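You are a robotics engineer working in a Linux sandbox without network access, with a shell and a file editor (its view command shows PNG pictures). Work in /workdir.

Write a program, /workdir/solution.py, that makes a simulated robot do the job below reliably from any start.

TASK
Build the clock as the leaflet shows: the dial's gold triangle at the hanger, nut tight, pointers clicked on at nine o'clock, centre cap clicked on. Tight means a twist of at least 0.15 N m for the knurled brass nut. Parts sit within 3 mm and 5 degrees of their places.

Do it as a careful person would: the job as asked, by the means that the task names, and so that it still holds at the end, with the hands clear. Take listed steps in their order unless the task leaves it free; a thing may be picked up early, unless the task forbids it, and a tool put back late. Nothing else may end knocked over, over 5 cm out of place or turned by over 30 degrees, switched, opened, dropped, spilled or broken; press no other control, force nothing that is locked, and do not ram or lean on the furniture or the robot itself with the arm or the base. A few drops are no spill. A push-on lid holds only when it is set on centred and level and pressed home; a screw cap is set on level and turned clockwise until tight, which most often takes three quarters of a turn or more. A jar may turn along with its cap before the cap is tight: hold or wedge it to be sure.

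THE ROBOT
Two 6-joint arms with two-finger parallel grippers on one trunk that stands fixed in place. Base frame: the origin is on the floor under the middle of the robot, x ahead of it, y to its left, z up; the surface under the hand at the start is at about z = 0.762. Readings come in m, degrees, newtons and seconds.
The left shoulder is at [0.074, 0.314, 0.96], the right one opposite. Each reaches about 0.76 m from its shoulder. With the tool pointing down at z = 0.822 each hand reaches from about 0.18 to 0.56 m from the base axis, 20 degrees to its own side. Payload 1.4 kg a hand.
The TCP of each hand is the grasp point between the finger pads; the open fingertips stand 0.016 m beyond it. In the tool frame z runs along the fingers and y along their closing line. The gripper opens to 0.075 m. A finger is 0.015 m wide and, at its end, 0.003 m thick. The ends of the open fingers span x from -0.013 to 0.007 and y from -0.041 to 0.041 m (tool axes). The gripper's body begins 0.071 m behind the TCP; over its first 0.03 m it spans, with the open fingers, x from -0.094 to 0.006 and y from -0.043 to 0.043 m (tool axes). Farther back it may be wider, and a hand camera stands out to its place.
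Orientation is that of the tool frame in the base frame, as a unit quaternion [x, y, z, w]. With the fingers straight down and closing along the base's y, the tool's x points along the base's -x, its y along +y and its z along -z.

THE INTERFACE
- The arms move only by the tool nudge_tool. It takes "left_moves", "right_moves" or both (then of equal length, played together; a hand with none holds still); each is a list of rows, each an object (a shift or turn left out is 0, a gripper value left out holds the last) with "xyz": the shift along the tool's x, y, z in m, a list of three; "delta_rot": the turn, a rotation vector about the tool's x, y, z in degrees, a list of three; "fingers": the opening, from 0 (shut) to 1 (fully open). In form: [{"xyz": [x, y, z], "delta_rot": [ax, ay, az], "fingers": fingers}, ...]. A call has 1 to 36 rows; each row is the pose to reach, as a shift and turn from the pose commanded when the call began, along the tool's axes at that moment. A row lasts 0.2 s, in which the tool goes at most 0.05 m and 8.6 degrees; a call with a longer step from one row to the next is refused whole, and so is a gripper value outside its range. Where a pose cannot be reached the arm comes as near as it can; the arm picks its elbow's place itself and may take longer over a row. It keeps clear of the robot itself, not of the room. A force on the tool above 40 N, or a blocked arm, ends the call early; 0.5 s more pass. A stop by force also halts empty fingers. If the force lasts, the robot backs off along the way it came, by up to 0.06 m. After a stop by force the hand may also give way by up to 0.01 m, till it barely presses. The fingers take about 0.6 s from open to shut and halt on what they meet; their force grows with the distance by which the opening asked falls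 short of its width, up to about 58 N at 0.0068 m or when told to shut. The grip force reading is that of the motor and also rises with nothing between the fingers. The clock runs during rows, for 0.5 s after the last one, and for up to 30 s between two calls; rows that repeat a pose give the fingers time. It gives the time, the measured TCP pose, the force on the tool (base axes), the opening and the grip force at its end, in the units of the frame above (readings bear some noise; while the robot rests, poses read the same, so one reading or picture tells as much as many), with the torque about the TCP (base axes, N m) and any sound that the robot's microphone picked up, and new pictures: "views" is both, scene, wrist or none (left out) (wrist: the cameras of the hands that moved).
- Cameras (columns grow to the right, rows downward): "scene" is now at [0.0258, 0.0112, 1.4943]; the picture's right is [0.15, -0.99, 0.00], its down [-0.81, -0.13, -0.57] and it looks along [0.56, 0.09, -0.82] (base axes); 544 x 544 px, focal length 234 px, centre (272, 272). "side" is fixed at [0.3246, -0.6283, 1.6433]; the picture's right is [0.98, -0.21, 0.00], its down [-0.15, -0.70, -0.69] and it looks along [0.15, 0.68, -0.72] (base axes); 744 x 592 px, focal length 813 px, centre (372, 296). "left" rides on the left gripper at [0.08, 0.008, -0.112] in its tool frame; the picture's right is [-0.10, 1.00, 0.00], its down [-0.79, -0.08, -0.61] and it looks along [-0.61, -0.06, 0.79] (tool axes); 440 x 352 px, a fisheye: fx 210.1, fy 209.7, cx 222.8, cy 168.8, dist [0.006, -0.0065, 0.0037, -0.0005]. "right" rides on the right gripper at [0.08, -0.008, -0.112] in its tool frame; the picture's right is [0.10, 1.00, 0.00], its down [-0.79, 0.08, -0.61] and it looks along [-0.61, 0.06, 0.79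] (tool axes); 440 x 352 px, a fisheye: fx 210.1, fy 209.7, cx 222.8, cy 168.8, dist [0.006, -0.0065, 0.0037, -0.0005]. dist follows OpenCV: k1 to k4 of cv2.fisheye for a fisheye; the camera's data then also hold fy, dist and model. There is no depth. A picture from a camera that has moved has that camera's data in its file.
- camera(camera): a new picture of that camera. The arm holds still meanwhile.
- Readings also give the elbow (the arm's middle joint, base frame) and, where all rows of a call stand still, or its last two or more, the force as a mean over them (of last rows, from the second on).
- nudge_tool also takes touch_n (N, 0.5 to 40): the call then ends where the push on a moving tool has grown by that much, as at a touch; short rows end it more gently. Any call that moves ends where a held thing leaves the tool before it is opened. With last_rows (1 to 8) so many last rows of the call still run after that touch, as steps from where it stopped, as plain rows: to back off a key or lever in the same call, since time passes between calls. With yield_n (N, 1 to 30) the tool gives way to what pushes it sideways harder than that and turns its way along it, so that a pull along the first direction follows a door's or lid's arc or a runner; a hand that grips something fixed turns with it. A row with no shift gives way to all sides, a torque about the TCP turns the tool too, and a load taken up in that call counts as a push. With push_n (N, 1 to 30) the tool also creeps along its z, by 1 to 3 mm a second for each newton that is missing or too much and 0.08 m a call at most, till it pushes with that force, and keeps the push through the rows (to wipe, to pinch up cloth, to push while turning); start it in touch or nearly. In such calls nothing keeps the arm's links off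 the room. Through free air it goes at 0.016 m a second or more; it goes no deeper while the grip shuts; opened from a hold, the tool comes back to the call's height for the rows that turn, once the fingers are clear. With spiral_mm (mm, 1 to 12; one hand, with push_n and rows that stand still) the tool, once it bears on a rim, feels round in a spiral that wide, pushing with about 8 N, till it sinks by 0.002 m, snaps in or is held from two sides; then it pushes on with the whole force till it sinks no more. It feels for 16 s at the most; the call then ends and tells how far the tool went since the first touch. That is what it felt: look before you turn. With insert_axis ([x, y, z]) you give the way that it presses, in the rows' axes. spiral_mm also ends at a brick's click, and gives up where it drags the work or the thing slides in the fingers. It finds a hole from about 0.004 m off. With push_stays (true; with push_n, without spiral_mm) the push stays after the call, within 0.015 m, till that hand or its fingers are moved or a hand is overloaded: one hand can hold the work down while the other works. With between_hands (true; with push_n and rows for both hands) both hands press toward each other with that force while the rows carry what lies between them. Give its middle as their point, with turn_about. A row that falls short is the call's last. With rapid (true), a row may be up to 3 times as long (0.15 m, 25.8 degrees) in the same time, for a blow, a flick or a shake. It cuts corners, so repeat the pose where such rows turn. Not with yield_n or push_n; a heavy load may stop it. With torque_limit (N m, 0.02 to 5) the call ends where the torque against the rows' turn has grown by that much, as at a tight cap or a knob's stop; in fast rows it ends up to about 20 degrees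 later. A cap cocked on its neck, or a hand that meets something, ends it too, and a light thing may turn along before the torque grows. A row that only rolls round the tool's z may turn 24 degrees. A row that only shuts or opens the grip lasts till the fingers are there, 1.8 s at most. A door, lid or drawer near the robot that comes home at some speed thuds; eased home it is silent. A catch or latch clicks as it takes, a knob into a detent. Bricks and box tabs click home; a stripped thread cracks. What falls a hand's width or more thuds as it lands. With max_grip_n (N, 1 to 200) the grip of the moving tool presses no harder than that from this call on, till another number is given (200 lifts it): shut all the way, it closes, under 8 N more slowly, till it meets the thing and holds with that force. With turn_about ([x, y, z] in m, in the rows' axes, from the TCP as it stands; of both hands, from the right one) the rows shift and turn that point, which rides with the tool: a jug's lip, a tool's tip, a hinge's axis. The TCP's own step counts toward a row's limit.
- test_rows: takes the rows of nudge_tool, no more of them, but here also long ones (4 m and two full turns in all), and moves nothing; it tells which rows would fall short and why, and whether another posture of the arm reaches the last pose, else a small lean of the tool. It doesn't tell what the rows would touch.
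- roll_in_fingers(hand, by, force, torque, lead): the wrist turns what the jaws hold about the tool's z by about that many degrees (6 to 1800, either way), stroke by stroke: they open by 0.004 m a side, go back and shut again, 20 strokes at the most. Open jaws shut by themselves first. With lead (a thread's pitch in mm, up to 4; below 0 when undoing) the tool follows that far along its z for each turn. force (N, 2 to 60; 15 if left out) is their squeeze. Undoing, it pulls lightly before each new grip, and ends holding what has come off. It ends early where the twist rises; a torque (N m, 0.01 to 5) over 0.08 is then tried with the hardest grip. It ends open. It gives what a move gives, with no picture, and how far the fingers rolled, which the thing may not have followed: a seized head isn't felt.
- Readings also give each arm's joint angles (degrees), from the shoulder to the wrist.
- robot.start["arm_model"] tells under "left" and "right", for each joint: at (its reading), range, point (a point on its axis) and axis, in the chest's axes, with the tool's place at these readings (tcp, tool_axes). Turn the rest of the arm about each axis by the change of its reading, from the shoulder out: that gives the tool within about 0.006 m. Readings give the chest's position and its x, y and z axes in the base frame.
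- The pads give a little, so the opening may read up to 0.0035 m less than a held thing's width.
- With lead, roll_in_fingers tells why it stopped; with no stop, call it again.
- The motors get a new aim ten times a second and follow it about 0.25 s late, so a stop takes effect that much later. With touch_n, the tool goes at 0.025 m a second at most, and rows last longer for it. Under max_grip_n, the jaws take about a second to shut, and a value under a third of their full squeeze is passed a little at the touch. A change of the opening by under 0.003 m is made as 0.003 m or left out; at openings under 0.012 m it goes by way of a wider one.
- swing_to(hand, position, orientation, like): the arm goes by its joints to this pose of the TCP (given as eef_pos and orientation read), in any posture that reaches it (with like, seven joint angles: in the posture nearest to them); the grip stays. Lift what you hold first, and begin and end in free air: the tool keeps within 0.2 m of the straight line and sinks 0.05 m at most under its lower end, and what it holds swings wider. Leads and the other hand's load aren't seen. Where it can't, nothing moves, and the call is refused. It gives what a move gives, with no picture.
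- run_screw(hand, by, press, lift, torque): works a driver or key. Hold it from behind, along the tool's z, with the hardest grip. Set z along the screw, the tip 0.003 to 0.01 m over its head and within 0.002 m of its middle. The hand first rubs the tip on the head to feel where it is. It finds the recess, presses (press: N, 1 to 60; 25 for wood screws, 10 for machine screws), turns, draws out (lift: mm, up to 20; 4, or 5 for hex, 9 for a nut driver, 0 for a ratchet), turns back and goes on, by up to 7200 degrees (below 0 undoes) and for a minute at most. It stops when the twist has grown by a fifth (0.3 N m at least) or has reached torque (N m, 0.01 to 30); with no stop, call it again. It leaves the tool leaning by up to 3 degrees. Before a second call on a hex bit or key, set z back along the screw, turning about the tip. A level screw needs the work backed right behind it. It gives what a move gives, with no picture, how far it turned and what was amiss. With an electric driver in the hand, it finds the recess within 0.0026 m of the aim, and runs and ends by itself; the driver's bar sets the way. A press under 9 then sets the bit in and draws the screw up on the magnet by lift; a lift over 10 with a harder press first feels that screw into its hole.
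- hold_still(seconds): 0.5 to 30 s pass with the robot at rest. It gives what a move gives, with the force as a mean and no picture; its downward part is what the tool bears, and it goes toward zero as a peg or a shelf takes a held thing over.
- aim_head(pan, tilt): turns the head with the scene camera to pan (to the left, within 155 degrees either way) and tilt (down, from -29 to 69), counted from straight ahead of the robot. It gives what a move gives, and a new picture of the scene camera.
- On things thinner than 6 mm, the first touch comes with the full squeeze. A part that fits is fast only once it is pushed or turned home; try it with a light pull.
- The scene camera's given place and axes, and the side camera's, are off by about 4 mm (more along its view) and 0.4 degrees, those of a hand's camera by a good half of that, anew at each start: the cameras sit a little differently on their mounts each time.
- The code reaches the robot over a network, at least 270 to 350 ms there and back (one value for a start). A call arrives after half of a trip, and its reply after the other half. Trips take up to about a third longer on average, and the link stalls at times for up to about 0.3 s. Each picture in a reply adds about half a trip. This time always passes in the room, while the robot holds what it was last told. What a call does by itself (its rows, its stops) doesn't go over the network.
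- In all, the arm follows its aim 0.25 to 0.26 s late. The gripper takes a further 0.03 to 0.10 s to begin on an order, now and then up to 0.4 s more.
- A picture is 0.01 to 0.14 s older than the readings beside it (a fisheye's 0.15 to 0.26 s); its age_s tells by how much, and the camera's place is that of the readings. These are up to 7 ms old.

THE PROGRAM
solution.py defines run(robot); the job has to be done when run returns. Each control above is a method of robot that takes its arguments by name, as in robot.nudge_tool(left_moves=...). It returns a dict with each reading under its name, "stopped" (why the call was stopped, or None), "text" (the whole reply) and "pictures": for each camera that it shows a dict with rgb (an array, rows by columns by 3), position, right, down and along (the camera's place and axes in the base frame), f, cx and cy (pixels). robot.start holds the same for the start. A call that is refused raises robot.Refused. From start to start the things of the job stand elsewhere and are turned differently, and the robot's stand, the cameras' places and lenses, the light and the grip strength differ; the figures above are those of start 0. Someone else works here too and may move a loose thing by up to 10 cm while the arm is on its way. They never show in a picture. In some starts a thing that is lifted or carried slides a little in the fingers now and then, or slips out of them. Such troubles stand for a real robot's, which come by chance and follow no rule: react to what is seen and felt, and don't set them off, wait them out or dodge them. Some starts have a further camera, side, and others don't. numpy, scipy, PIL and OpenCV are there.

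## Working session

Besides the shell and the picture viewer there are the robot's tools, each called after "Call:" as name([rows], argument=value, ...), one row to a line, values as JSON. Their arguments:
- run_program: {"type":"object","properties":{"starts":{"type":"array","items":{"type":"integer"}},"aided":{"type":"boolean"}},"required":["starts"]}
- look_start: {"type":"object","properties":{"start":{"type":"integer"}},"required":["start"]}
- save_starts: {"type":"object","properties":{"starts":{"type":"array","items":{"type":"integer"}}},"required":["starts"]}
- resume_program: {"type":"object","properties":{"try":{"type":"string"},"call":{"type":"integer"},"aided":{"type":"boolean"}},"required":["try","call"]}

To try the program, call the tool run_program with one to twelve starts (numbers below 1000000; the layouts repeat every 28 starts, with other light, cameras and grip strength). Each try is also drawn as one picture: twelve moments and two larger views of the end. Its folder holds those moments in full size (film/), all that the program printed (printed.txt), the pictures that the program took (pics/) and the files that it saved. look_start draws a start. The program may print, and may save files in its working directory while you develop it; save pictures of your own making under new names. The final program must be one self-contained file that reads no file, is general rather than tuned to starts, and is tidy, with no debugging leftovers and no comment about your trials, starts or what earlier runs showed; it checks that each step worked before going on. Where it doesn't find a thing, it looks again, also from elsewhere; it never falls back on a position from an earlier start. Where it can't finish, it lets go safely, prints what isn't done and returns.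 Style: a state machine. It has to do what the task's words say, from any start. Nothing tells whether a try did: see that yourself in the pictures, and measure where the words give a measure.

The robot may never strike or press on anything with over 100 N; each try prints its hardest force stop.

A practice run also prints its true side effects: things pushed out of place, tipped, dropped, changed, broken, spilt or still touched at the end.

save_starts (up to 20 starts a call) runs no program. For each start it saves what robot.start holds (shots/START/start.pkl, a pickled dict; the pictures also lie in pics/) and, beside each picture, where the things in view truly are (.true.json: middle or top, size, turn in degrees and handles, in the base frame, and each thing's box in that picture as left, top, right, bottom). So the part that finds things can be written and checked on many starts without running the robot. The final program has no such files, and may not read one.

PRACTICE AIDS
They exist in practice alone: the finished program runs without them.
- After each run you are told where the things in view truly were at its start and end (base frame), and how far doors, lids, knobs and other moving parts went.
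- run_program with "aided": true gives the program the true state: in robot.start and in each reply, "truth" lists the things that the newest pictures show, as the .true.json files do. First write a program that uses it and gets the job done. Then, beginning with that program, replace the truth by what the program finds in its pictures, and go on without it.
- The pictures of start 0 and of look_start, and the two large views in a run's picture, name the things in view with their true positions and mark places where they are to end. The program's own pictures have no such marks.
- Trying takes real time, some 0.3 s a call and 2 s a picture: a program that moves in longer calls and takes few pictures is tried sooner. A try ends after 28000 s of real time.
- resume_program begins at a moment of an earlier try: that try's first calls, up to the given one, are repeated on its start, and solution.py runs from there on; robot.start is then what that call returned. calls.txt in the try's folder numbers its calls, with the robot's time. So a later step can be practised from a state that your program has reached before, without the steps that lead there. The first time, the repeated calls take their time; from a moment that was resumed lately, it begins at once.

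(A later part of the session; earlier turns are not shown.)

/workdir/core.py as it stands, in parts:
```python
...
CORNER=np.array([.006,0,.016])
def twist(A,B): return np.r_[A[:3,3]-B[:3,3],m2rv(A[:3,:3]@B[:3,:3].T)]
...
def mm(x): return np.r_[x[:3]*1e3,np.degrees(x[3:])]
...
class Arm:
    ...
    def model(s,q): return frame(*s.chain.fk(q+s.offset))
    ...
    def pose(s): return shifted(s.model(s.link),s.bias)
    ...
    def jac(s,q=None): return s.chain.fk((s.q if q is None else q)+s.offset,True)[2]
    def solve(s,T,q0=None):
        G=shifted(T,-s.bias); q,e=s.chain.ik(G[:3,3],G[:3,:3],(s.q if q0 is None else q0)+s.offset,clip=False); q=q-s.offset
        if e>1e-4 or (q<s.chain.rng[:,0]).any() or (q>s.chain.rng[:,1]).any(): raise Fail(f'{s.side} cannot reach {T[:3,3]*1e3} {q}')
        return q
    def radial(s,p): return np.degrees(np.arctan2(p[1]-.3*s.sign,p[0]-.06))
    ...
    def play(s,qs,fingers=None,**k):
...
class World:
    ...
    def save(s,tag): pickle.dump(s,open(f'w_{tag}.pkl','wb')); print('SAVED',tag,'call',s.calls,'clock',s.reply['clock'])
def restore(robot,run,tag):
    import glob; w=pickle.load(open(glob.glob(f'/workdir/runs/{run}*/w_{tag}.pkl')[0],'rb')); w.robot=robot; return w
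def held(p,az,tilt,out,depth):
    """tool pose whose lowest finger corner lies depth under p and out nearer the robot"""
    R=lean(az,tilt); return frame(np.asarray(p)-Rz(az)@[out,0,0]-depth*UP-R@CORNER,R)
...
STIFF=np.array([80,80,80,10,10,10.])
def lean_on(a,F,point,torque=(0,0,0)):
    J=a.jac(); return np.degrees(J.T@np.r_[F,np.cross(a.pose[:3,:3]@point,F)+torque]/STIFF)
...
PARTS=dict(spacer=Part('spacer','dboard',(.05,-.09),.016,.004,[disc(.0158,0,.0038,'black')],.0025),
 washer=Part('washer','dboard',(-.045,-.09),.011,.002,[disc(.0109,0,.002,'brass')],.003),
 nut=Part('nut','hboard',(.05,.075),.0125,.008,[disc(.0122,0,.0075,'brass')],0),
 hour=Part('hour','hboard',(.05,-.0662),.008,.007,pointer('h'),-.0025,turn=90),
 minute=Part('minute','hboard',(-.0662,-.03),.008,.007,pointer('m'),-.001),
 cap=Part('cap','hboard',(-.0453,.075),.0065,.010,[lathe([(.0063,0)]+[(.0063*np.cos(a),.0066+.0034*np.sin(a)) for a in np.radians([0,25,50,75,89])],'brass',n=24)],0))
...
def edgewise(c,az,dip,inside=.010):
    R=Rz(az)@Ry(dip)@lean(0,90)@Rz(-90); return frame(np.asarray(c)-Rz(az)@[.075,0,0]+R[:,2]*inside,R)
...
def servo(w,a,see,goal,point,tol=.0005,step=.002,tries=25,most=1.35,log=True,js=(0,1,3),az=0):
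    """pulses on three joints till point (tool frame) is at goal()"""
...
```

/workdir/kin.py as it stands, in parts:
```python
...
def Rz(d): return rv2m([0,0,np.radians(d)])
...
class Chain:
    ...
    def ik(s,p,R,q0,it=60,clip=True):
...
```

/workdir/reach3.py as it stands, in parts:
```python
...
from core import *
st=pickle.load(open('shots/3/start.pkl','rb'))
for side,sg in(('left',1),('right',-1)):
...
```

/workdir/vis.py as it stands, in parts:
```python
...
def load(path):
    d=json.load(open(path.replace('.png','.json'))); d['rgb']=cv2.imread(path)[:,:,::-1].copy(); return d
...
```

Call:
resume_program(try="024_start3", call=95, aided=true)

```text
start 3: the program ran to its end; ended at 401 s after 143 calls; force stops 0; side effects: none; picture: runs/026_start3/film.png
truly, at the start (base frame, m): black rubber spacer middle [0.559, 0.249, 0.759], turned -98.0 degrees; poured clock dial middle [0.537, 0.383, 0.797], turned -28.0 degrees; brass washer middle [0.465, 0.262, 0.758], turned -98.0 degrees; knurled brass nut middle [0.588, -0.121, 0.761], turned -87.0 degrees; short hour pointer middle [0.595, -0.244, 0.76], turned -87.0 degrees; long minute pointer middle [0.506, -0.231, 0.76], turned -87.0 degrees; brass centre cap middle [0.494, -0.127, 0.762], turned -87.0 degrees; gold bottle lid middle [0.293, -0.601, 0.778], turned to 0.0 degrees (shut 0.0, open 150.0); gold bottle cap middle [0.293, -0.611, 0.778], turned 2.0 degrees; berry bottle lid middle [0.193, -0.605, 0.778], turned to 0.0 degrees (shut 0.0, open 150.0); berry bottle cap middle [0.194, -0.615, 0.778], turned 6.0 degrees; copper jar cap middle [0.14, -0.614, 0.787], turned 2.0 degrees; gold paint bottle middle [0.295, -0.655, 0.778], turned 2.0 degrees; berry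 paint bottle middle [0.199, -0.658, 0.778], turned 6.0 degrees; violet bottle lid middle [0.089, -0.605, 0.778], turned to 0.0 degrees (shut 0.0, open 150.0); violet bottle cap middle [0.09, -0.615, 0.778], turned 4.0 degrees
truly, at the end (base frame, m): black rubber spacer middle [0.559, 0.249, 0.759], turned -98.0 degrees; poured clock dial middle [0.537, 0.383, 0.797], turned -28.0 degrees; brass washer middle [0.465, 0.262, 0.758], turned -98.0 degrees; knurled brass nut middle [0.588, -0.121, 0.761], turned -87.0 degrees; short hour pointer middle [0.532, 0.078, 0.844], turned -97.0 degrees; long minute pointer middle [0.558, 0.062, 0.851], turned -86.0 degrees; brass centre cap middle [0.53, 0.06, 0.862], turned -87.0 degrees; clock movement middle [0.565, 0.06, 0.831], turned -90.0 degrees; movement holder middle [0.53, 0.06, 0.775], turned -90.0 degrees; dial board middle [0.522, 0.345, 0.771], turned -98.0 degrees; clock leaflet middle [0.809, 0.025, 0.873], turned -102.0 degrees; hands board middle [0.543, -0.199, 0.751], turned -87.0 degrees
truly, parts that move: gold bottle lid turns from 0 (shut) to 150 (open) degrees: 0 at the start, 0 to 0 on the way, 0 at the end; berry bottle lid turns from 0 (shut) to 150 (open) degrees: 0 at the start, 0 to 0 on the way, 0 at the end; violet bottle lid turns from 0 (shut) to 150 (open) degrees: 0 at the start, 0 to 0 on the way, 0 at the end
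 [0.847, 0.854]
SAVED minute_on call 174 clock 295.0
  sight 177 r hboard 0.99 0.19 n188 jump [-2.2 -0.7 -3.7  0.3  0.3  0.3]
  sight 179 r hboard 1.00 0.18 n195 jump [ 0.4  0.5  0.7 -0.  -0.1  0.1]
  sight 181 r hboard 0.99 0.22 n213 jump [-0.1 -0.1  0.1  0.1  0.  -0.2]
  sight 183 r hboard 0.99 0.18 n217 jump [ 0.1 -0.1  0.1  0.1  0.1 -0.1]
  servoed 191 8 [-0.  -0.  -0.3] [ 89 340 209 116 274 217]
closed 0.0115 35.2 [-0.2  0.1  1.1]
  sight 193 r hboard 0.98 0.19 n220 jump [ 0.1  0.4 -0.1  0.  -0.1 -0. ]
load [-0.6 -0.3  1.7]
  inhand cap 0.60 0.24 n20 [ 0.1  0.1  0.1  0.3 -0.7 -0. ] sd [0.3 0.2 0.1]
lifted 0.0115 34.4 [ 0.3  0.4 -1.4]
  inhand cap 0.68 0.34 n19 [ 0.  -0.1 -0.1 -2.3  2.2  0.1] sd [0.3 0.2 0.1]
   T brass centre cap [ 492. -127.  789.] yaw -87.0 tilt 1 {'foot_top_z': [0.783, 0.794]}
SAVED cap call 195 clock 328.4
  sight 198 r holder 0.89 0.25 n236 jump [-0.8  1.   0.4  0.1  0.2  0. ]
  sight 200 r holder 0.90 0.23 n251 jump [ 0.2 -0.5 -0.2  0.1  0.1 -0. ]
  sight 202 r holder 0.89 0.23 n256 jump [-0.2  0.  -0.4  0.1 -0.   0. ]
  servoed 208 6 [-0.  -0.4 -0.3] [116 340 212 109 263 195]
hover 208 [-0.2  0.3 44.3] F [ 0.6 -0.4 -0.5] 0.0115   T [0.529, 0.06, 0.868] -87.0 0 [0.863, 0.873]
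SAVED cap_hover call 208 clock 349.7
  servoed 210 2 [-0.2 -0.3 -0.5] [121 340 211 109 264 195]
down 210 [-0.1  0.3 41.5] F [-3.7 -2.6  0.4] 0.0115   T [0.53, 0.061, 0.866] -87.0 0 [0.861, 0.872]
  servoed 217 7 [ 0.3 -0.1 -0.4] [121 340 173 109 308 226]
down 217 [-0.2 -0.1 38.4] F [1.3 0.5 0.6] 0.0115   T [0.529, 0.06, 0.862] -87.0 0 [0.856, 0.867]
  servoed 229 11 [-0.9  0.1 -3.2] [121 340 170 109 324 243]
down 229 [ 0.7  0.5 38.2] F [1.4 1.7 2.2] 0.0115   T [0.53, 0.06, 0.862] -87.0 0 [0.856, 0.867]
SAVED cap_low call 229 clock 385.9
press 4 230 [ 0.7  0.3 38.2] F [0.7 1.5 3.6] 0.0115   T [0.53, 0.06, 0.862] -87.0 0 [0.856, 0.867]
press 8 231 [ 0.7  0.3 38. ] F [1.8 1.5 9.5] 0.0115   T [0.53, 0.06, 0.862] -87.0 0 [0.856, 0.867]
press 11 232 [ 0.8  0.4 38. ] F [ 1.6  0.9 10.2] 0.0115   T [0.53, 0.06, 0.861] -87.0 0 [0.856, 0.867]
press 14 233 [ 0.7  0.3 37.9] F [ 1.6  1.6 14.1] 0.0115   T [0.53, 0.06, 0.861] -87.0 0 [0.856, 0.867]
press 17 234 [ 0.7  0.1 37.9] F [ 0.9  1.3 16.3] 0.0115   T [0.53, 0.06, 0.861] -87.0 0 [0.856, 0.867]
open 237 [ 3.  -1.9 42.7] F [2.7 1.  0.1] 0.0347   T [0.53, 0.06, 0.862] -87.0 0 [0.856, 0.867]
up 238 [ 4.5 -1.3 99.8] F [-3.  -2.6 -1.1] 0.0347   T [0.53, 0.06, 0.862] -87.0 0 [0.856, 0.867]
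SAVED cap_on call 238 clock 400.7
```

```bash
cd /workdir; grep -v "mean force" runs/026_start3/printed.txt | head -70 | cut -c1-200
```

```text
press 4 96 [-0.6 -0.8 23.2] F [1.  1.7 2.2] 0.0149   T [0.531, 0.077, 0.844] -94.0 2 [0.84, 0.848]
press 8 97 [-0.7 -0.8 22.8] F [1.9 1.4 9.6] 0.0149   T [0.531, 0.077, 0.844] -94.0 2 [0.84, 0.848]
press 11 98 [-0.5 -0.7 22.7] F [ 0.7  0.8 10. ] 0.0149   T [0.531, 0.077, 0.844] -94.0 2 [0.84, 0.848]
press 14 99 [-0.5 -0.8 22.6] F [-1.1  1.  13.8] 0.0149   T [0.531, 0.077, 0.844] -94.0 2 [0.84, 0.847]
press 17 100 [-0.4 -0.8 22.5] F [ 0.4  0.6 14.2] 0.0149   T [0.531, 0.077, 0.844] -94.0 2 [0.84, 0.847]
open 103 [ 2.4 -2.2 27.8] F [ 0.3  0.5 -0.3] 0.0347   T [0.532, 0.077, 0.843] -97.0 6 [0.837, 0.849]
up 104 [ 3.2 -2.3 78.9] F [-1.9 -1.7 -1.3] 0.0347   T [0.532, 0.077, 0.843] -97.0 6 [0.837, 0.849]
SAVED hour_on call 104 clock 177.9
  sight 107 r hboard 1.00 0.22 n284 jump [-3.4  4.4 -4.7  0.1 -0.   0.8]
  sight 109 r hboard 0.99 0.24 n287 jump [ 0.1 -1.4  0.4  0.   0.1 -0.2]
  sight 111 r hboard 0.99 0.23 n277 jump [ 0.2 -1.   0.6  0.   0.  -0.2]
  sight 113 r hboard 0.98 0.24 n273 jump [-0.1  0.1  0.2  0.1  0.1 -0.1]
  servoed 116 3 [ 0.6 -0.4  0.5] [115 410 198  96 300 206]
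closed 0.0139 32.2 [ 0.2  0.2 -0.4]
  sight 118 r hboard 0.96 0.22 n252 jump [ 0.2  0.1 -0.2  0.1 -0.   0.1]
load [-1.3 -0.5  1.3]
  inhand minute 1.00 0.27 n31 [-0.1  0.  -0.1 -0.   0.3  2.6] sd [0.3 0.1 0.1]
lifted 0.0139 32.5 [-1.5  0.1 -1.5]
  inhand minute 1.00 0.15 n29 [-0.  -0.1 -0.1 -1.   0.2  2.7] sd [0.3 0.1 0.1]
   T long minute pointer [ 505. -230.  788.] yaw -84.0 tilt 0 {'foot_top_z': [0.784, 0.792]}
SAVED minute call 120 clock 202.9
  sight 123 r holder 0.90 0.26 n233 jump [-0.8  0.1 -0.5  0.1  0.5 -0. ]
  sight 125 r holder 0.88 0.26 n250 jump [ 0.7  0.3  0.3  0.2 -0.1 -0. ]
  sight 127 r holder 0.91 0.25 n253 jump [ 0.1 -0.6 -0.  -0.1 -0.   0. ]
  servoed 130 3 [ 0.1  0.1 -2. ] [120 410 182  96 309 198]
hover 130 [-0.  -0.2 46. ] F [0.1 0.4 0.3] 0.0139   T [0.557, 0.062, 0.867] -86.0 0 [0.864, 0.871]
SAVED minute_hover call 130 clock 220.0
  servoed 134 4 [-0.4  0.1 -0.2] [120 410 167  96 303 199]
down 134 [ 0.3  0.2 41.2] F [0.7 0.2 0.4] 0.0139   T [0.557, 0.062, 0.863] -86.0 0 [0.859, 0.866]
  servoed 138 4 [-0.   0.1  0.4] [120 410 183  96 319 199]
down 138 [ 0.  -0.  37.6] F [-0.6 -1.5 -0.7] 0.0139   T [0.557, 0.062, 0.859] -86.0 1 [0.855, 0.863]
  servoed 149 11 [ 0.4 -0.   0.6] [120 380 188  96 304 209]
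down 149 [-0.3 -0.2 34.4] F [-1.2 -0.7 -0.3] 0.0139   T [0.557, 0.062, 0.856] -86.0 1 [0.852, 0.859]
  servoed 153 4 [-0.1 -0.1 -0.1] [120 378 178  96 316 218]
down 153 [ 0.   0.2 32.1] F [ 0.5 -1.  -0.1] 0.0139   T [0.557, 0.062, 0.853] -86.0 1 [0.85, 0.857]
  servoed 165 11 [-1.   0.3 -1.4] [120 378 171  96 324 243]
down 165 [ 0.9  0.4 30.4] F [-2.6 -1.6  0.1] 0.0139   T [0.558, 0.062, 0.852] -86.0 1 [0.848, 0.856]
SAVED minute_low call 165 clock 280.2
press 4 166 [ 0.8  0.2 30.4] F [0.8 0.9 2.7] 0.0139   T [0.558, 0.062, 0.852] -86.0 1 [0.848, 0.856]
press 8 167 [ 0.8  0.  30.2] F [0.5 0.6 5.8] 0.0139   T [0.557, 0.062, 0.852] -86.0 1 [0.848, 0.855]
press 11 168 [ 0.7  0.  30.2] F [-0.6  0.7  9.5] 0.0139   T [0.557, 0.062, 0.852] -86.0 1 [0.848, 0.855]
press 14 169 [ 0.6 -0.1 30.1] F [ 1.2  1.4 12.4] 0.0139   T [0.557, 0.062, 0.851] -86.0 1 [0.848, 0.855]
press 17 170 [ 0.5 -0.1 30.1] F [ 0.1  0.5 13.5] 0.0139   T [0.557, 0.062, 0.851] -86.0 1 [0.847, 0.855]
   + 171 heard snap
open 173 [ 2.7 -1.9 33.6] F [-0.8 -0.6 -0.1] 0.035   T [0.558, 0.062, 0.851] -86.0 0 [0.847, 0.854]
up 174 [ 3.5  1.4 86.6] F [-2.7 -2.  -0.1] 0.035   T [0.558, 0.062, 0.851] -86.0 0 [0.847, 0.854]
SAVED minute_on call 174 clock 295.0
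  sight 177 r hboard 0.99 0.19 n188 jump [-2.2 -0.7 -3.7  0.3  0.3  0.3]
  sight 179 r hboard 1.00 0.18 n195 jump [ 0.4  0.5  0.7 -0.  -0.1  0.1]
  sight 181 r hboard 0.99 0.22 n213 jump [-0.1 -0.1  0.1  0.1  0.  -0.2]
  sight 183 r hboard 0.99 0.18 n217 jump [ 0.1 -0.1  0.1  0.1  0.1 -0.1]
  servoed 191 8 [-0.  -0.  -0.3] [ 89 340 209 116 274 217]
closed 0.0115 35.2 [-0.2  0.1  1.1]
  sight 193 r hboard 0.98 0.19 n220 jump [ 0.1  0.4 -0.1  0.  -0.1 -0. ]
load [-0.6 -0.3  1.7]
  inhand cap 0.60 0.24 n20 [ 0.1  0.1  0.1  0.3 -0.7 -0. ] sd [0.3 0.2 0.1]
lifted 0.0115 34.4 [ 0.3  0.4 -1.4]
  inhand cap 0.68 0.34 n19 [ 0.  -0.1 -0.1 -2.3  2.2  0.1] sd [0.3 0.2 0.1]
   T brass centre cap [ 492. -127.  789.] yaw -87.0 tilt 1 {'foot_top_z': [0.783, 0.794]}
SAVED cap call 195 clock 328.4
  sight 198 r holder 0.89 0.25 n236 jump [-0.8  1.   0.4  0.1  0.2  0. ]
  sight 200 r holder 0.90 0.23 n251 jump [ 0.2 -0.5 -0.2  0.1  0.1 -0. ]
  sight 202 r holder 0.89 0.23 n256 jump [-0.2  0.  -0.4  0.1 -0.   0. ]
  servoed 208 6 [-0.  -0.4 -0.3] [116 340 212 109 263 195]
hover 208 [-0.2  0.3 44.3] F [ 0.6 -0.4 -0.5] 0.0115   T [0.529, 0.06, 0.868] -87.0 0 [0.863, 0.873]
SAVED cap_hover call 208 clock 349.7
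  servoed 210 2 [-0.2 -0.3 -0.5] [121 340 211 109 264 195]
down 210 [-0.1  0.3 41.5] F [-3.7 -2.6  0.4] 0.0115   T [0.53, 0.061, 0.866] -87.0 0 [0.861, 0.872]
  servoed 217 7 [ 0.3 -0.1 -0.4] [121 340 173 109 308 226]
down 217 [-0.2 -0.1 38.4] F [1.3 0.5 0.6] 0.0115   T [0.529, 0.06, 0.862] -87.0 0 [0.856, 0.867]
```

```bash
cd /workdir
tail -22 runs/009_start3/printed.txt | cut -c1-200; tail -12 runs/009_start3/solution.py; ls -l --time-style=full-iso runs/026_start3/{solution.py,w_hour_on.pkl,w_cap_on.pkl,film.png}; python3 - <<'E'
from core import *
for run,tag in(('024','hour_low'),('009','seen')):
    w=restore(None,run,tag); a=w.right if run=='024' else w.left
    if run=='009': a.q=a.solve(held(w.things['holder'].T[:3,3]+[-.033,0,0],a.radial(w.things['holder'].T[:3,3]),30,0,0)); a.command=a.q
    for F in(19,20,21,25):
        d=lean_on(a,[0,0,-F],CORNER); print(run,F,d,mm(twist(a.model(a.q+d),a.model(a.q))))
E
```

```text
right_mean force: [1.11, -0.02, 0.24]
right_ft_torque: [-0.05, 0.05, -0.05]
right_gripper_width: 0.075
right_grip_force: 0.0
right_joint angles: [6.4, -8.1, 0.0, 123.5, 44.4, 92.1, 5.6]
right_elbow: [0.0431, -0.3021, 1.221]
left joints allow a turn about the tool's z of: [120.0, -120.0]
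chest position: [-0.0004, -0.0002, 0.96]
chest axes: [[1.0, 0.0, 0.0004], [0.0, 1.0, 0.0], [-0.0004, 0.0, 1.0]]
head pan, tilt: [12.9, 54.5]
Traceback (most recent call last):
  File "solution.py", line 27, in run
    if F==25: print(w.reply['text']); w.sight(L,H); print('corner',(app(inv(H.T)@L.pose,CORNER)-[0,0,-.0071])*1e3)
                                      ~~~~~~~^^^^^
  File "/workdir/core.py", line 95, in sight
    if info['share']<.5: raise Fail(f'{thing.name} not seen {info["share"]}')
                         ^^^^^^^^^^^^^^^^^^^^^^^^^^^^^^^^^^^^^^^^^^^^^^^^^^^^
core.Fail: holder not seen 0.4322916666666667
    P=app(H.T,[-.035,0,-.007])
    L.move(held(P+.004*UP,L.radial(S),25,0,0)); w.sight(L,H)
    for k in range(5):
        L.move(shifted(L.pose,-.0015*UP),learn=False); print('down',(app(inv(H.T)@L.pose,CORNER)-[0,0,-.0071])*1e3,L.force)
    w.sight(L,H); print('corner',(app(inv(H.T)@L.pose,CORNER)-[0,0,-.0071])*1e3)
    K=np.array([80,80,80,10,10,10.]); q0=L.q.copy(); J=L.jac(); J[:3]+=np.cross(J[3:].T,L.pose[:3,:3]@CORNER).T
    np.set_printoptions(precision=2)
    for F in (0,3,6,9,12,15,20,25,20,10,0):
        c=q0+L.centre+np.degrees(J.T@np.r_[0,0,-F,0,0,0]/K); L.play([(c+L.command)/2,c,c,c,c])
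        print(F,'dq',L.q-q0,'c-q',c-L.q,'F',L.force,'T',L.torque,'tau',L.jac().T@np.r_[L.force,L.torque])
        if F==25: print(w.reply['text']); w.sight(L,H); print('corner',(app(inv(H.T)@L.pose,CORNER)-[0,0,-.0071])*1e3)
    L.move(shifted(L.pose,.06*UP))
-rw-r--r-- 1 agent agent 965967 1970-01-01 00:00:00.000000000 +0000 runs/026_start3/film.png
-rw-r--r-- 1 agent agent   2037 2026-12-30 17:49:05.058309192 +0000 runs/026_start3/solution.py
-rw-r--r-- 1 agent agent 614537 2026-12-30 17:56:00.539625337 +0000 runs/026_start3/w_cap_on.pkl
-rw-r--r-- 1 agent agent 625438 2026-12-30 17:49:33.554102953 +0000 runs/026_start3/w_hour_on.pkl
024 19 [ 0.   7.6  4.8 10.9 -0.4  0. ] [ -72.7  -53.9 -101.5  -13.8   18.7    0.1]
024 20 [ 0.   8.   5.  11.5 -0.4  0. ] [ -77.   -57.1 -105.7  -14.5   19.7    0.1]
024 21 [ 0.   8.4  5.3 12.1 -0.4  0. ] [ -81.3  -60.3 -109.8  -15.3   20.7    0.1]
024 25 [ 0.  10.   6.3 14.4 -0.5  0. ] [ -98.8  -73.3 -125.   -18.2   24.7    0.1]
009 19 [ 0.   6.6  4.3  9.1 -0.2  0. ] [-74.1  39.9 -77.    9.5  17.7  -0.1]
009 20 [ 0.   7.   4.5  9.6 -0.2  0. ] [-78.3  42.2 -80.2  10.   18.6  -0.1]
009 21 [ 0.   7.3  4.8 10.1 -0.2  0. ] [-82.5  44.4 -83.3  10.5  19.5  -0.1]
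009 25 [ 0.   8.7  5.7 12.  -0.3  0. ] [-99.7  53.7 -94.7  12.4  23.3  -0.1]
```

```bash
cd /workdir; grep -E "^(15|20|25) dq|STOP|stopped|blocked" runs/009_start3/printed.txt | cut -c1-260; grep -A14 "^25 dq" runs/009_start3/printed.txt | tail -14 | cut -c1-200; grep -h -i "blocked" runs/*/printed.txt | sort | uniq -c | cut -c1-160
```

```text
15 dq [-0.18  0.14 -0.    0.58  0.19 -0.1 ] c-q [ 0.16  5.12  2.89  5.19 -0.24  0.23] F [-0.6  0.1 13.5] T [-0.03 -0.13  0.  ] tau [ 0.1  -6.57 -3.98 -0.8   0.02 -0.01]
20 dq [-0.16  0.18 -0.    0.91  0.29 -0.2 ] c-q [ 0.15  6.82  3.98  6.69 -0.37  0.33] F [-1.2  2.3 18.8] T [-0.01 -0.22  0.03] tau [-0.76 -8.97 -5.1  -0.78  0.38 -0.08]
25 dq [-0.11  0.23  0.4   0.99  0.4  -0.2 ] c-q [ 0.09  8.51  4.66  8.44 -0.53  0.34] F [-1.2  1.2 23.8] T [-0.07 -0.31  0.  ] tau [ -0.24 -11.49  -6.79  -1.25   0.22  -0.06]
clock: 60.9
left_eef_pos: [0.4903, 0.0715, 0.8209]
left_orientation: [0.223, 0.959, -0.065, 0.16]
left_force: [-1.2, 1.2, 23.8]
left_mean force: [-0.68, 0.52, 23.06]
left_ft_torque: [-0.07, -0.31, 0.0]
left_gripper_width: 0.0
left_grip_force: 38.7
left_joint angles: [26.9, 45.8, 0.0, 77.0, 37.5, 87.1, 1.2]
left_elbow: [0.2469, 0.2049, 1.1439]
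right_eef_pos: [0.3299, -0.2718, 0.9298]
right_orientation: [-0.003, 0.984, 0.0, 0.176]
right_force: [0.8, 0.8, 1.1]
right_mean force: [1.11, -0.02, 0.24]
      1    + 100 stopped in row 2 (right hand) the arm was blocked; the commanded pose is now the measured one
      1    + 99 stopped in row 4 (right hand) the arm was blocked; the commanded pose is now the measured one
      1 STOP 100 stopped in row 2 (right hand): the arm was blocked; the commanded pose is now the measured one
      1 STOP 99 stopped in row 4 (right hand): the arm was blocked; the commanded pose is now the measured one
```

```bash
cd /workdir; cat > solution.py <<'E'
import sys; sys.path.insert(0,'/workdir')
from core import *
def run(robot):
    w=restore(robot,'024','hour_low'); L,R=w.arms; w.verbose=False; a=R
    H=w.things['holder']; P=PARTS['hour']; pt=a.load[:3,3]; q=a.link; J=a.jac(); J[:3]+=np.cross(J[3:].T,a.pose[:3,:3]@pt).T
    for ln,f0 in((0,17),(10,20),(20,22),(30,24)):
        for F in np.arange(f0,40,1.):
            f=Rz(39)@[F*np.tan(np.radians(ln)),0,-F]
            r=a.play([q+np.degrees(J[:3].T@f/STIFF)]*3)
            if r['stopped']: print(ln,F,'last ok',last,r['clock']); break
            d=mm(twist(a.aim,a.reading)); last=(a.command-a.q,'%.0f %.1f'%(np.linalg.norm(d[:3]),np.linalg.norm(d[3:])),a.force)
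        a.play([q]*3)
    for F in(30,):
        r=a.play([q+np.degrees(J[:3].T@[0,0,-17]/STIFF)]*2); print(r['clock'])
        r=a.play([q+np.degrees(J[:3].T@[0,0,-f]/STIFF) for f in(22,27,28,28,28,28,28,28,28)]); print(r['text'][:600])
    a.play([q]*3)
E
```

```text
(no output)
```

Call:
resume_program(try="024_start3", call=95)

```text
start 3: the program ran to its end; ended at 214 s after 32 calls; force stops 0; side effects: ck hour is still touched; picture: runs/027_start3/film.png
truly, at the start (base frame, m): black rubber spacer middle [0.559, 0.249, 0.759], turned -98.0 degrees; poured clock dial middle [0.537, 0.383, 0.797], turned -28.0 degrees; brass washer middle [0.465, 0.262, 0.758], turned -98.0 degrees; knurled brass nut middle [0.588, -0.121, 0.761], turned -87.0 degrees; short hour pointer middle [0.595, -0.244, 0.76], turned -87.0 degrees; long minute pointer middle [0.506, -0.231, 0.76], turned -87.0 degrees; brass centre cap middle [0.494, -0.127, 0.762], turned -87.0 degrees; gold bottle lid middle [0.293, -0.601, 0.778], turned to 0.0 degrees (shut 0.0, open 150.0); gold bottle cap middle [0.293, -0.611, 0.778], turned 2.0 degrees; berry bottle lid middle [0.193, -0.605, 0.778], turned to 0.0 degrees (shut 0.0, open 150.0); berry bottle cap middle [0.194, -0.615, 0.778], turned 6.0 degrees; copper jar cap middle [0.14, -0.614, 0.787], turned 2.0 degrees; gold paint bottle middle [0.295, -0.655, 0.778], turned 2.0 degrees; berry paint bottle middle [0.199, -0.658, 0.778], turned 6.0 degrees; violet bottle lid middle [0.089, -0.605, 0.778], turned to 0.0 degrees (shut 0.0, open 150.0); violet bottle cap middle [0.09, -0.615, 0.778], turned 4.0 degrees
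truly, at the end (base frame, m): black rubber spacer middle [0.559, 0.249, 0.759], turned -98.0 degrees; poured clock dial middle [0.537, 0.383, 0.797], turned -28.0 degrees; brass washer middle [0.465, 0.262, 0.758], turned -98.0 degrees; knurled brass nut middle [0.588, -0.121, 0.761], turned -87.0 degrees; short hour pointer middle [0.532, 0.078, 0.843], turned -94.0 degrees; long minute pointer middle [0.506, -0.231, 0.76], turned -87.0 degrees; brass centre cap middle [0.494, -0.127, 0.762], turned -87.0 degrees; clock movement middle [0.565, 0.06, 0.831], turned -90.0 degrees; movement holder middle [0.53, 0.06, 0.775], turned -90.0 degrees; clock leaflet middle [0.809, 0.025, 0.873], turned -102.0 degrees; hands board middle [0.543, -0.199, 0.751], turned -87.0 degrees; dial board middle [0.522, 0.345, 0.771], turned -98.0 degrees
truly, parts that move: gold bottle lid turns from 0 (shut) to 150 (open) degrees: 0 at the start, 0 to 0 on the way, 0 at the end; berry bottle lid turns from 0 (shut) to 150 (open) degrees: 0 at the start, 0 to 0 on the way, 0 at the end; violet bottle lid turns from 0 (shut) to 150 (open) degrees: 0 at the start, 0 to 0 on the way, 0 at the end
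   + 97 heard snap
STOP 99 stopped in row 3 (right hand): the arm was blocked; the commanded pose is now the measured one
   + 99 stopped in row 3 (right hand) the arm was blocked; the commanded pose is now the measured one
0 20.0 last ok (array([-0.1,  7.1,  3.8, 11.5,  0.2, -0.1]), '132 22.4', array([ 0.1,  0.3, 15.8])) 170.1
STOP 107 stopped in row 3 (right hand): the arm was blocked; the commanded pose is now the measured one
   + 107 stopped in row 3 (right hand) the arm was blocked; the commanded pose is now the measured one
10 26.0 last ok (array([-0.1,  8.7,  4.3,  9.2,  0.1, -0. ]), '143 22.2', array([-1.2, -1.2, 22.3])) 182.9
STOP 116 stopped in row 3 (right hand): the arm was blocked; the commanded pose is now the measured one
   + 116 stopped in row 3 (right hand) the arm was blocked; the commanded pose is now the measured one
20 29.0 last ok (array([-0.2,  9.4,  3.6,  4.1, -0.3,  0. ]), '131 17.2', array([-6.7, -6. , 25.7])) 197.0
STOP 123 stopped in row 3 (right hand): the arm was blocked; the commanded pose is now the measured one
   + 123 stopped in row 3 (right hand) the arm was blocked; the commanded pose is now the measured one
30 29.0 last ok (array([ 0. ,  8.6,  3.4, -4.6, -0.7,  0.3]), '100 7.5', array([-11.1,  -8.8,  27.8])) 207.5
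210.7
STOP 126 stopped in row 4 (right hand): the arm was blocked; the commanded pose is now the measured one
   + 126 stopped in row 4 (right hand) the arm was blocked; the commanded pose is now the measured one
clock: 212.4
left_eef_pos: [0.316, 0.2972, 0.9321]
left_orientation: [-0.013, 0.991, -0.036, 0.129]
left_force: [0.7, 0.4, 0.0]
left_ft_torque: [-0.01, -0.02, 0.01]
left_gripper_width: 0.075
left_grip_force: 0.0
left_joint angles: [-2.3, -6.7, 0.0, 121.1, 50.8, 85.5, -0.3]
left_elbow: [0.049, 0.3, 1.222]
right_eef_pos: [0.5215, 0.0719, 0.8724]
right_orientation: [-0.292, 0.894, 0.117, 0.319]
right_force: [-2.9, -1.8, 4.3]
right_ft_torque: [0.04, 0.0, -0.02]
right_gripper_width: 0.0149
right_grip_force: 34.4
right_joint angles: [38.8, 50.7, 0.0, 62.6, 27.0, 90.4, 2.5]
right_elbow: [0.2349, -0.1
```

```bash
cd /workdir; grep -v "mean force" runs/027_start3/printed.txt | grep -v "^   +" | head -14 | cut -c1-200
```

```text
STOP 99 stopped in row 3 (right hand): the arm was blocked; the commanded pose is now the measured one
0 20.0 last ok (array([-0.1,  7.1,  3.8, 11.5,  0.2, -0.1]), '132 22.4', array([ 0.1,  0.3, 15.8])) 170.1
STOP 107 stopped in row 3 (right hand): the arm was blocked; the commanded pose is now the measured one
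10 26.0 last ok (array([-0.1,  8.7,  4.3,  9.2,  0.1, -0. ]), '143 22.2', array([-1.2, -1.2, 22.3])) 182.9
STOP 116 stopped in row 3 (right hand): the arm was blocked; the commanded pose is now the measured one
20 29.0 last ok (array([-0.2,  9.4,  3.6,  4.1, -0.3,  0. ]), '131 17.2', array([-6.7, -6. , 25.7])) 197.0
STOP 123 stopped in row 3 (right hand): the arm was blocked; the commanded pose is now the measured one
30 29.0 last ok (array([ 0. ,  8.6,  3.4, -4.6, -0.7,  0.3]), '100 7.5', array([-11.1,  -8.8,  27.8])) 207.5
210.7
STOP 126 stopped in row 4 (right hand): the arm was blocked; the commanded pose is now the measured one
clock: 212.4
left_eef_pos: [0.316, 0.2972, 0.9321]
left_orientation: [-0.013, 0.991, -0.036, 0.129]
left_force: [0.7, 0.4, 0.0]
```

```bash
cd /workdir
cat runs/012_start3/solution.py; echo ------; cat runs/013_start3/solution.py; grep -v "mean" runs/013_start3/printed.txt | cut -c1-170 | head -50; python3 - <<'E'
import json,glob,pickle,numpy as np
rows=[]
for s in range(28):
    T={}
    for f in glob.glob(f'/workdir/shots/{s}/pics/*.true.json'):
        d=json.load(open(f)); d=d if isinstance(d,list) else d.get('things',d)
        for t in d: T[t['name']]=t
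    g=lambda n:np.array(T[n]['centre'] if 'centre' in T[n] else T[n]['middle'])
    y=g('gold bottle lid')[1]+.661
    out=[s,y]
    for n,off in(('black rubber spacer',(.05,-.09)),('knurled brass nut',(.05,.075))):
        a=np.radians(T[n]['yaw']+90); R=np.array([[np.cos(a),-np.sin(a)],[np.sin(a),np.cos(a)]]); c=g(n)[:2]-R@off; out+=[c[0],c[1]-y,np.degrees(a)]
    out.append(T['poured clock dial']['yaw']+90); rows.append(out)
np.set_printoptions(precision=3,suppress=True,linewidth=150); r=np.array(rows); print(r.min(0),r.max(0)); print([(int(a[0]),round(a[1],2),int(a[-1]),int(a[4]),int(a[7])) for a in r])
np.save('/workdir/v/layout.npy',r)
E
```

```text
import sys; sys.path.insert(0,'/workdir')
from core import *
def run(robot):
    w=restore(robot,'011','spacer_on'); L,R=w.arms; w.verbose=False
    D=w.things['dboard']; H=w.things['holder']; S=H.T[:3,3]
    c=lambda:app(D.T,[.01,.04,.049])
    L.move(held(c()+.09*UP,L.radial(c()),30,0,0),step=.03,fingers=.075); sh=w.sight(L,D,search=3); see_dial(w,L,frame(c()),sh)
    R.move(frame(S+.12*UP-Rz(R.radial(S))@[.06,0,0],lean(R.radial(S),45)),step=.03); w.sight(R,H,search=8)
    az,dip=-26,10
    back=lambda d,up:shifted(edgewise(c(),az,dip),Rz(az)@[-d,0,up])
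    L.move(back(.03,.08),step=.03,fingers=.032); print(L.q); w.sight(L,D,search=3)
    L.move(back(.04,.01),step=.02); print(L.q); w.sight(L,D)
    L.move(back(.02,.003)); w.sight(L,D)
    L.move(back(0,.002),step=.006); w.sight(L,D); print('err',mm(twist(L.pose,back(0,.002))))
    w.save('predial')
    p0=L.pose
    for k,(f,up) in enumerate(((.022,.003),(.014,.006),(0,.008))):
        L.move(shifted(p0,up*UP),fingers=f,max_grip_n=40,learn=False); L.play([L.command]*4,f,views='both'); print(L.width,L.grip,L.force); truth(w.reply,'clock dial')
    L.move(shifted(L.pose,.03*UP),step=.006,views='both'); print(L.width,L.grip,L.force,mm(twist(L.pose,p0))); truth(w.reply,'clock dial')
    L.move(shifted(L.pose,.06*UP),step=.015,views='both'); print(L.width,L.grip,L.force,mm(twist(L.pose,p0))); truth(w.reply,'clock dial')
    w.save('dial')
------
import sys; sys.path.insert(0,'/workdir')
from core import *
def run(robot):
    w=restore(robot,'012','dial'); L,R=w.arms; w.verbose=False
    D=w.things['dboard']; H=w.things['holder']; S=H.T[:3,3]
    az,dip=-72,8
    L.load=inv(edgewise(np.zeros(3),0,0))@frame()
    def goal(z):
        T=edgewise(S,az,dip); return frame(app(H.T,[0,0,z+.003])-T[:3,:3]@L.load[:3,3],T[:3,:3])
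    def see(search=0):
        X=dial_seen(w,R,L.pose@L.load,[(g,L.pose) for g in gripper(.006)],search); L.load=inv(L.pose)@X; print('F',L.force,'load',L.load[:3,3]*1e3)
    L.move(goal(.065),step=.025,views='both'); print(L.q); see(4); truth(w.reply,'clock dial')
    for z in (.052,.046,.036,.027,.017,.011):
        L.move(goal(z),step=.005); see()
    w.save('dial_low')
    for f in (.010,.016):
        L.relax(f,n=4,views='both'); truth(w.reply,'clock dial')
    L.move(shifted(L.pose,Rz(az)@[-.045,0,0]),step=.006,views='both'); truth(w.reply,'clock dial')
    L.move(shifted(L.pose,Rz(az)@[-.03,0,.08]),step=.02)
    w.dial=dial_seen(w,R,frame(app(H.T,[0,0,.007])))
    w.save('dial_on')
[  0.1  47.2 103.6 -29.2  19.1  67.3]
  dial 69 0.69 0.38 at [-0.9  3.7 66.2] normal [ 5.4 -7.4]
  angle 16.5 0.47
F [-2.7  0.3  0.2] load [-2.5  0.4 59.7]
   T poured clock dial [526.  62. 886.] yaw -74.0 tilt 10 {'foot_top_z': [0.867, 0.905]}
  dial 71 0.74 0.41 at [-0.9  1.4 48.4] normal [ 5.7 -7.2]
  angle 16.2 0.39
F [-2.7  0.6  0.6] load [-4.3  2.8 59.8]
  dial 73 0.76 0.43 at [-0.4  1.1 45.4] normal [ 5.1 -6.4]
  angle 16.1 0.38
F [ 0.7 -0.2  0.2] load [-5.4  3.  60.3]
  dial 75 0.64 0.43 at [-0.   0.7 40.5] normal [ 4.1 -6. ]
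  angle 15.7 0.39
F [-1.9  1.1  1. ] load [-4.3  3.3 59.8]
  dial 77 0.66 0.39 at [-0.5 -0.6 35.6] normal [ 7.3 -6. ]
  angle 15.8 0.27
F [-1.1  0.1 -0.5] load [-1.9 -1.4 59.5]
  dial 79 0.68 0.41 at [ 1.3 -0.8 22.2] normal [ 6.6 -5.5]
  angle 15.6 0.30
F [-1.5 -0.2  1.2] load [-0.6 -1.9 60.7]
  dial 81 0.68 0.45 at [ 1.3  0.1 18. ] normal [ 6.8 -5.5]
  angle 15.3 0.32
F [-1.3  0.3  0.2] load [ 0.1 -2.1 61.5]
SAVED dial_low call 81 clock 130.9
   T poured clock dial [530.  59. 830.] yaw -75.0 tilt 14 {'foot_top_z': [0.808, 0.852]}
   T poured clock dial [530.  60. 829.] yaw -75.0 tilt 12 {'foot_top_z': [0.809, 0.848]}
   T poured clock dial [530.  61. 825.] yaw -74.0 tilt 0 {'foot_top_z': [0.822, 0.828]}
  dial 86 0.66 0.47 at [2.2 1.2 5.9] normal [ 1.5 -0.2]
  angle 16.8 0.68
SAVED dial_on call 86 clock 141.0
[  0.     -0.04    0.518   0.252 -16.      0.52   -0.296 -10.     54.   ] [27.     0.16   0.544  0.306 22.     0.549 -0.238 19.    92.   ]
[(0, np.float64(0.16), 56, -14, -2), (1, np.float64(-0.04), 57, -13, 5), (2, np.float64(0.01), 64, -6, -1), (3, np.float64(0.06), 62, -8, 3), (4, np.float64(0.06), 92, 22, -9), (5, np.float64(0.06), 62, -8, 8), (6, np.float64(0.06), 60, -10, -8), (7, np.float64(0.06), 75, 5, -5), (8, np.float64(0.11), 66, -4, 2), (9, np.float64(-0.04), 73, 3, -2), (10, np.float64(0.06), 71, 1, 2), (11, np.float64(0.06), 66, -4, 3), (12, np.float64(0.06), 70, 0, 19), (13, np.float64(0.06), 64, -6, -5), (14, np.float64(0.06), 54, -16, 3), (15, np.float64(0.06), 60, -10, -9), (16, np.float64(0.11), 68, -2, -10), (17, np.float64(0.06), 69, -1, -5), (18, np.float64(0.06), 65, -5, 0), (19, np.float64(0.11), 71, 1, 12), (20, np.float64(0.01), 65, -5, -2), (21, np.float64(0.06), 56, -14, -8), (22, np.float64(0.06), 72, 2, 13), (23, np.float64(0.06), 75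, 5, 12), (24, np.float64(0.01), 74, 4, 8), (25, np.float64(0.11), 66, -4, 5), (26, np.float64(0.06), 61, -9, 0), (27, np.float64(0.06), 69, -1, 17)]
```

```bash
cd /workdir; cat > reach4.py <<'E'
import pickle,numpy as np
from core import *
st=pickle.load(open('shots/3/start.pkl','rb')); c=Chain(st,'left')
def ok(T):
    for q0 in([0,40,110,-40,60,80.],[-30,30,130,-60,90,90.]):
        q,e=c.ik(T[:3,3],T[:3,:3],q0,clip=False)
        m=min((q-c.rng[:,0]).min(),(c.rng[:,1]-q).min(),q[2]-25)
        if e<1e-4: return m,q
    return -99,q
for y in(-.04,.06,.16):
    for name,cs,azs in(('place',[(.53,y,.83),(.53,y,.89)],range(-100,-20,10)),('pick',[(.53,y+.32,.797),(.53,y+.32,.85)],range(-60,50,10))):
        print(name,y,'az',list(azs))
        for dip in(-2,0,3,6,10):
            print('   dip',dip,[int(min(ok(edgewise(np.array(p),az,dip))[0] for p in cs)) for az in azs])
print(ok(edgewise(np.array((.53,.06,.83)),-70,0)),ok(edgewise(np.array((.53,.38,.797)),-20,0)))
E
python3 reach4.py
```

```text
place -0.04 az [-100, -90, -80, -70, -60, -50, -40, -30]
   dip -2 [-99, 10, 11, 4, -1, -7, -12, -14]
   dip 0 [0, 9, 17, 9, 1, -4, -9, -11]
   dip 3 [1, 10, 20, 16, 7, 0, -4, -7]
   dip 6 [-99, 11, 21, 23, 13, 5, 0, -2]
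   dip 10 [-99, 13, 22, 32, 21, 12, 7, 4]
pick -0.04 az [-60, -50, -40, -30, -20, -10, 0, 10, 20, 30, 40]
   dip -2 [-28, -13, -17, -24, -32, -39, -44, -45, -43, -38, -32]
   dip 0 [0, -2, -11, -20, -29, -36, -41, -43, -40, -34, -26]
   dip 3 [2, 10, -2, -14, -24, -32, -37, -38, -35, -28, -16]
   dip 6 [4, 11, 7, -7, -18, -27, -33, -34, -30, -21, -7]
   dip 10 [8, 14, 19, 2, -10, -20, -26, -27, -22, -12, 6]
place 0.06 az [-100, -90, -80, -70, -60, -50, -40, -30]
   dip -2 [-10, -36, 3, 0, -6, -13, -19, -24]
   dip 0 [-9, -1, 8, 6, -1, -9, -16, -21]
   dip 3 [-99, 1, 8, 16, 5, -3, -11, -16]
   dip 6 [-99, 4, 10, 19, 13, 2, -5, -11]
   dip 10 [-99, 8, 12, 21, 23, 11, 2, -4]
pick 0.06 az [-60, -50, -40, -30, -20, -10, 0, 10, 20, 30, 40]
   dip -2 [-9, -42, -11, -15, -21, -29, -36, -41, -43, -42, -37]
   dip 0 [-9, 0, 0, -8, -17, -26, -33, -39, -41, -39, -34]
   dip 3 [-99, 1, 9, 1, -10, -20, -29, -34, -37, -34, -28]
   dip 6 [-99, 4, 10, 11, -3, -14, -24, -30, -32, -29, -22]
   dip 10 [-99, 8, 12, 21, 6, -6, -16, -23, -25, -22, -13]
place 0.16 az [-100, -90, -80, -70, -60, -50, -40, -30]
   dip -2 [-20, -12, -4, -7, -7, -13, -20, -27]
   dip 0 [-20, -12, -3, 5, 0, -8, -16, -24]
   dip 3 [-99, -99, 1, 6, 11, 0, -10, -18]
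   dip 6 [-99, -99, 4, 8, 17, 7, -3, -13]
   dip 10 [-99, -99, 8, 10, 18, 19, 5, -5]
pick 0.16 az [-60, -50, -40, -30, -20, -10, 0, 10, 20, 30, 40]
   dip -2 [-17, -9, -29, -4, -8, -15, -22, -29, -34, -36, -35]
   dip 0 [-17, -9, 0, 6, -2, -11, -19, -26, -31, -33, -32]
   dip 3 [-99, -99, 1, 9, 7, -4, -13, -21, -27, -29, -28]
   dip 6 [-99, -99, 4, 10, 17, 2, -8, -16, -22, -25, -23]
   dip 10 [-99, -99, 8, 13, 22, 12, 0, -9, -16, -18, -16]
(np.float64(6.47911029594033), array([  1. ,  66.9, 104.6, -81.5,  21. ,  90. ])) (np.float64(-17.586995009107213), array([ -36.8,   70.3,  125.3, -105.6,   33.2,   90. ]))
```

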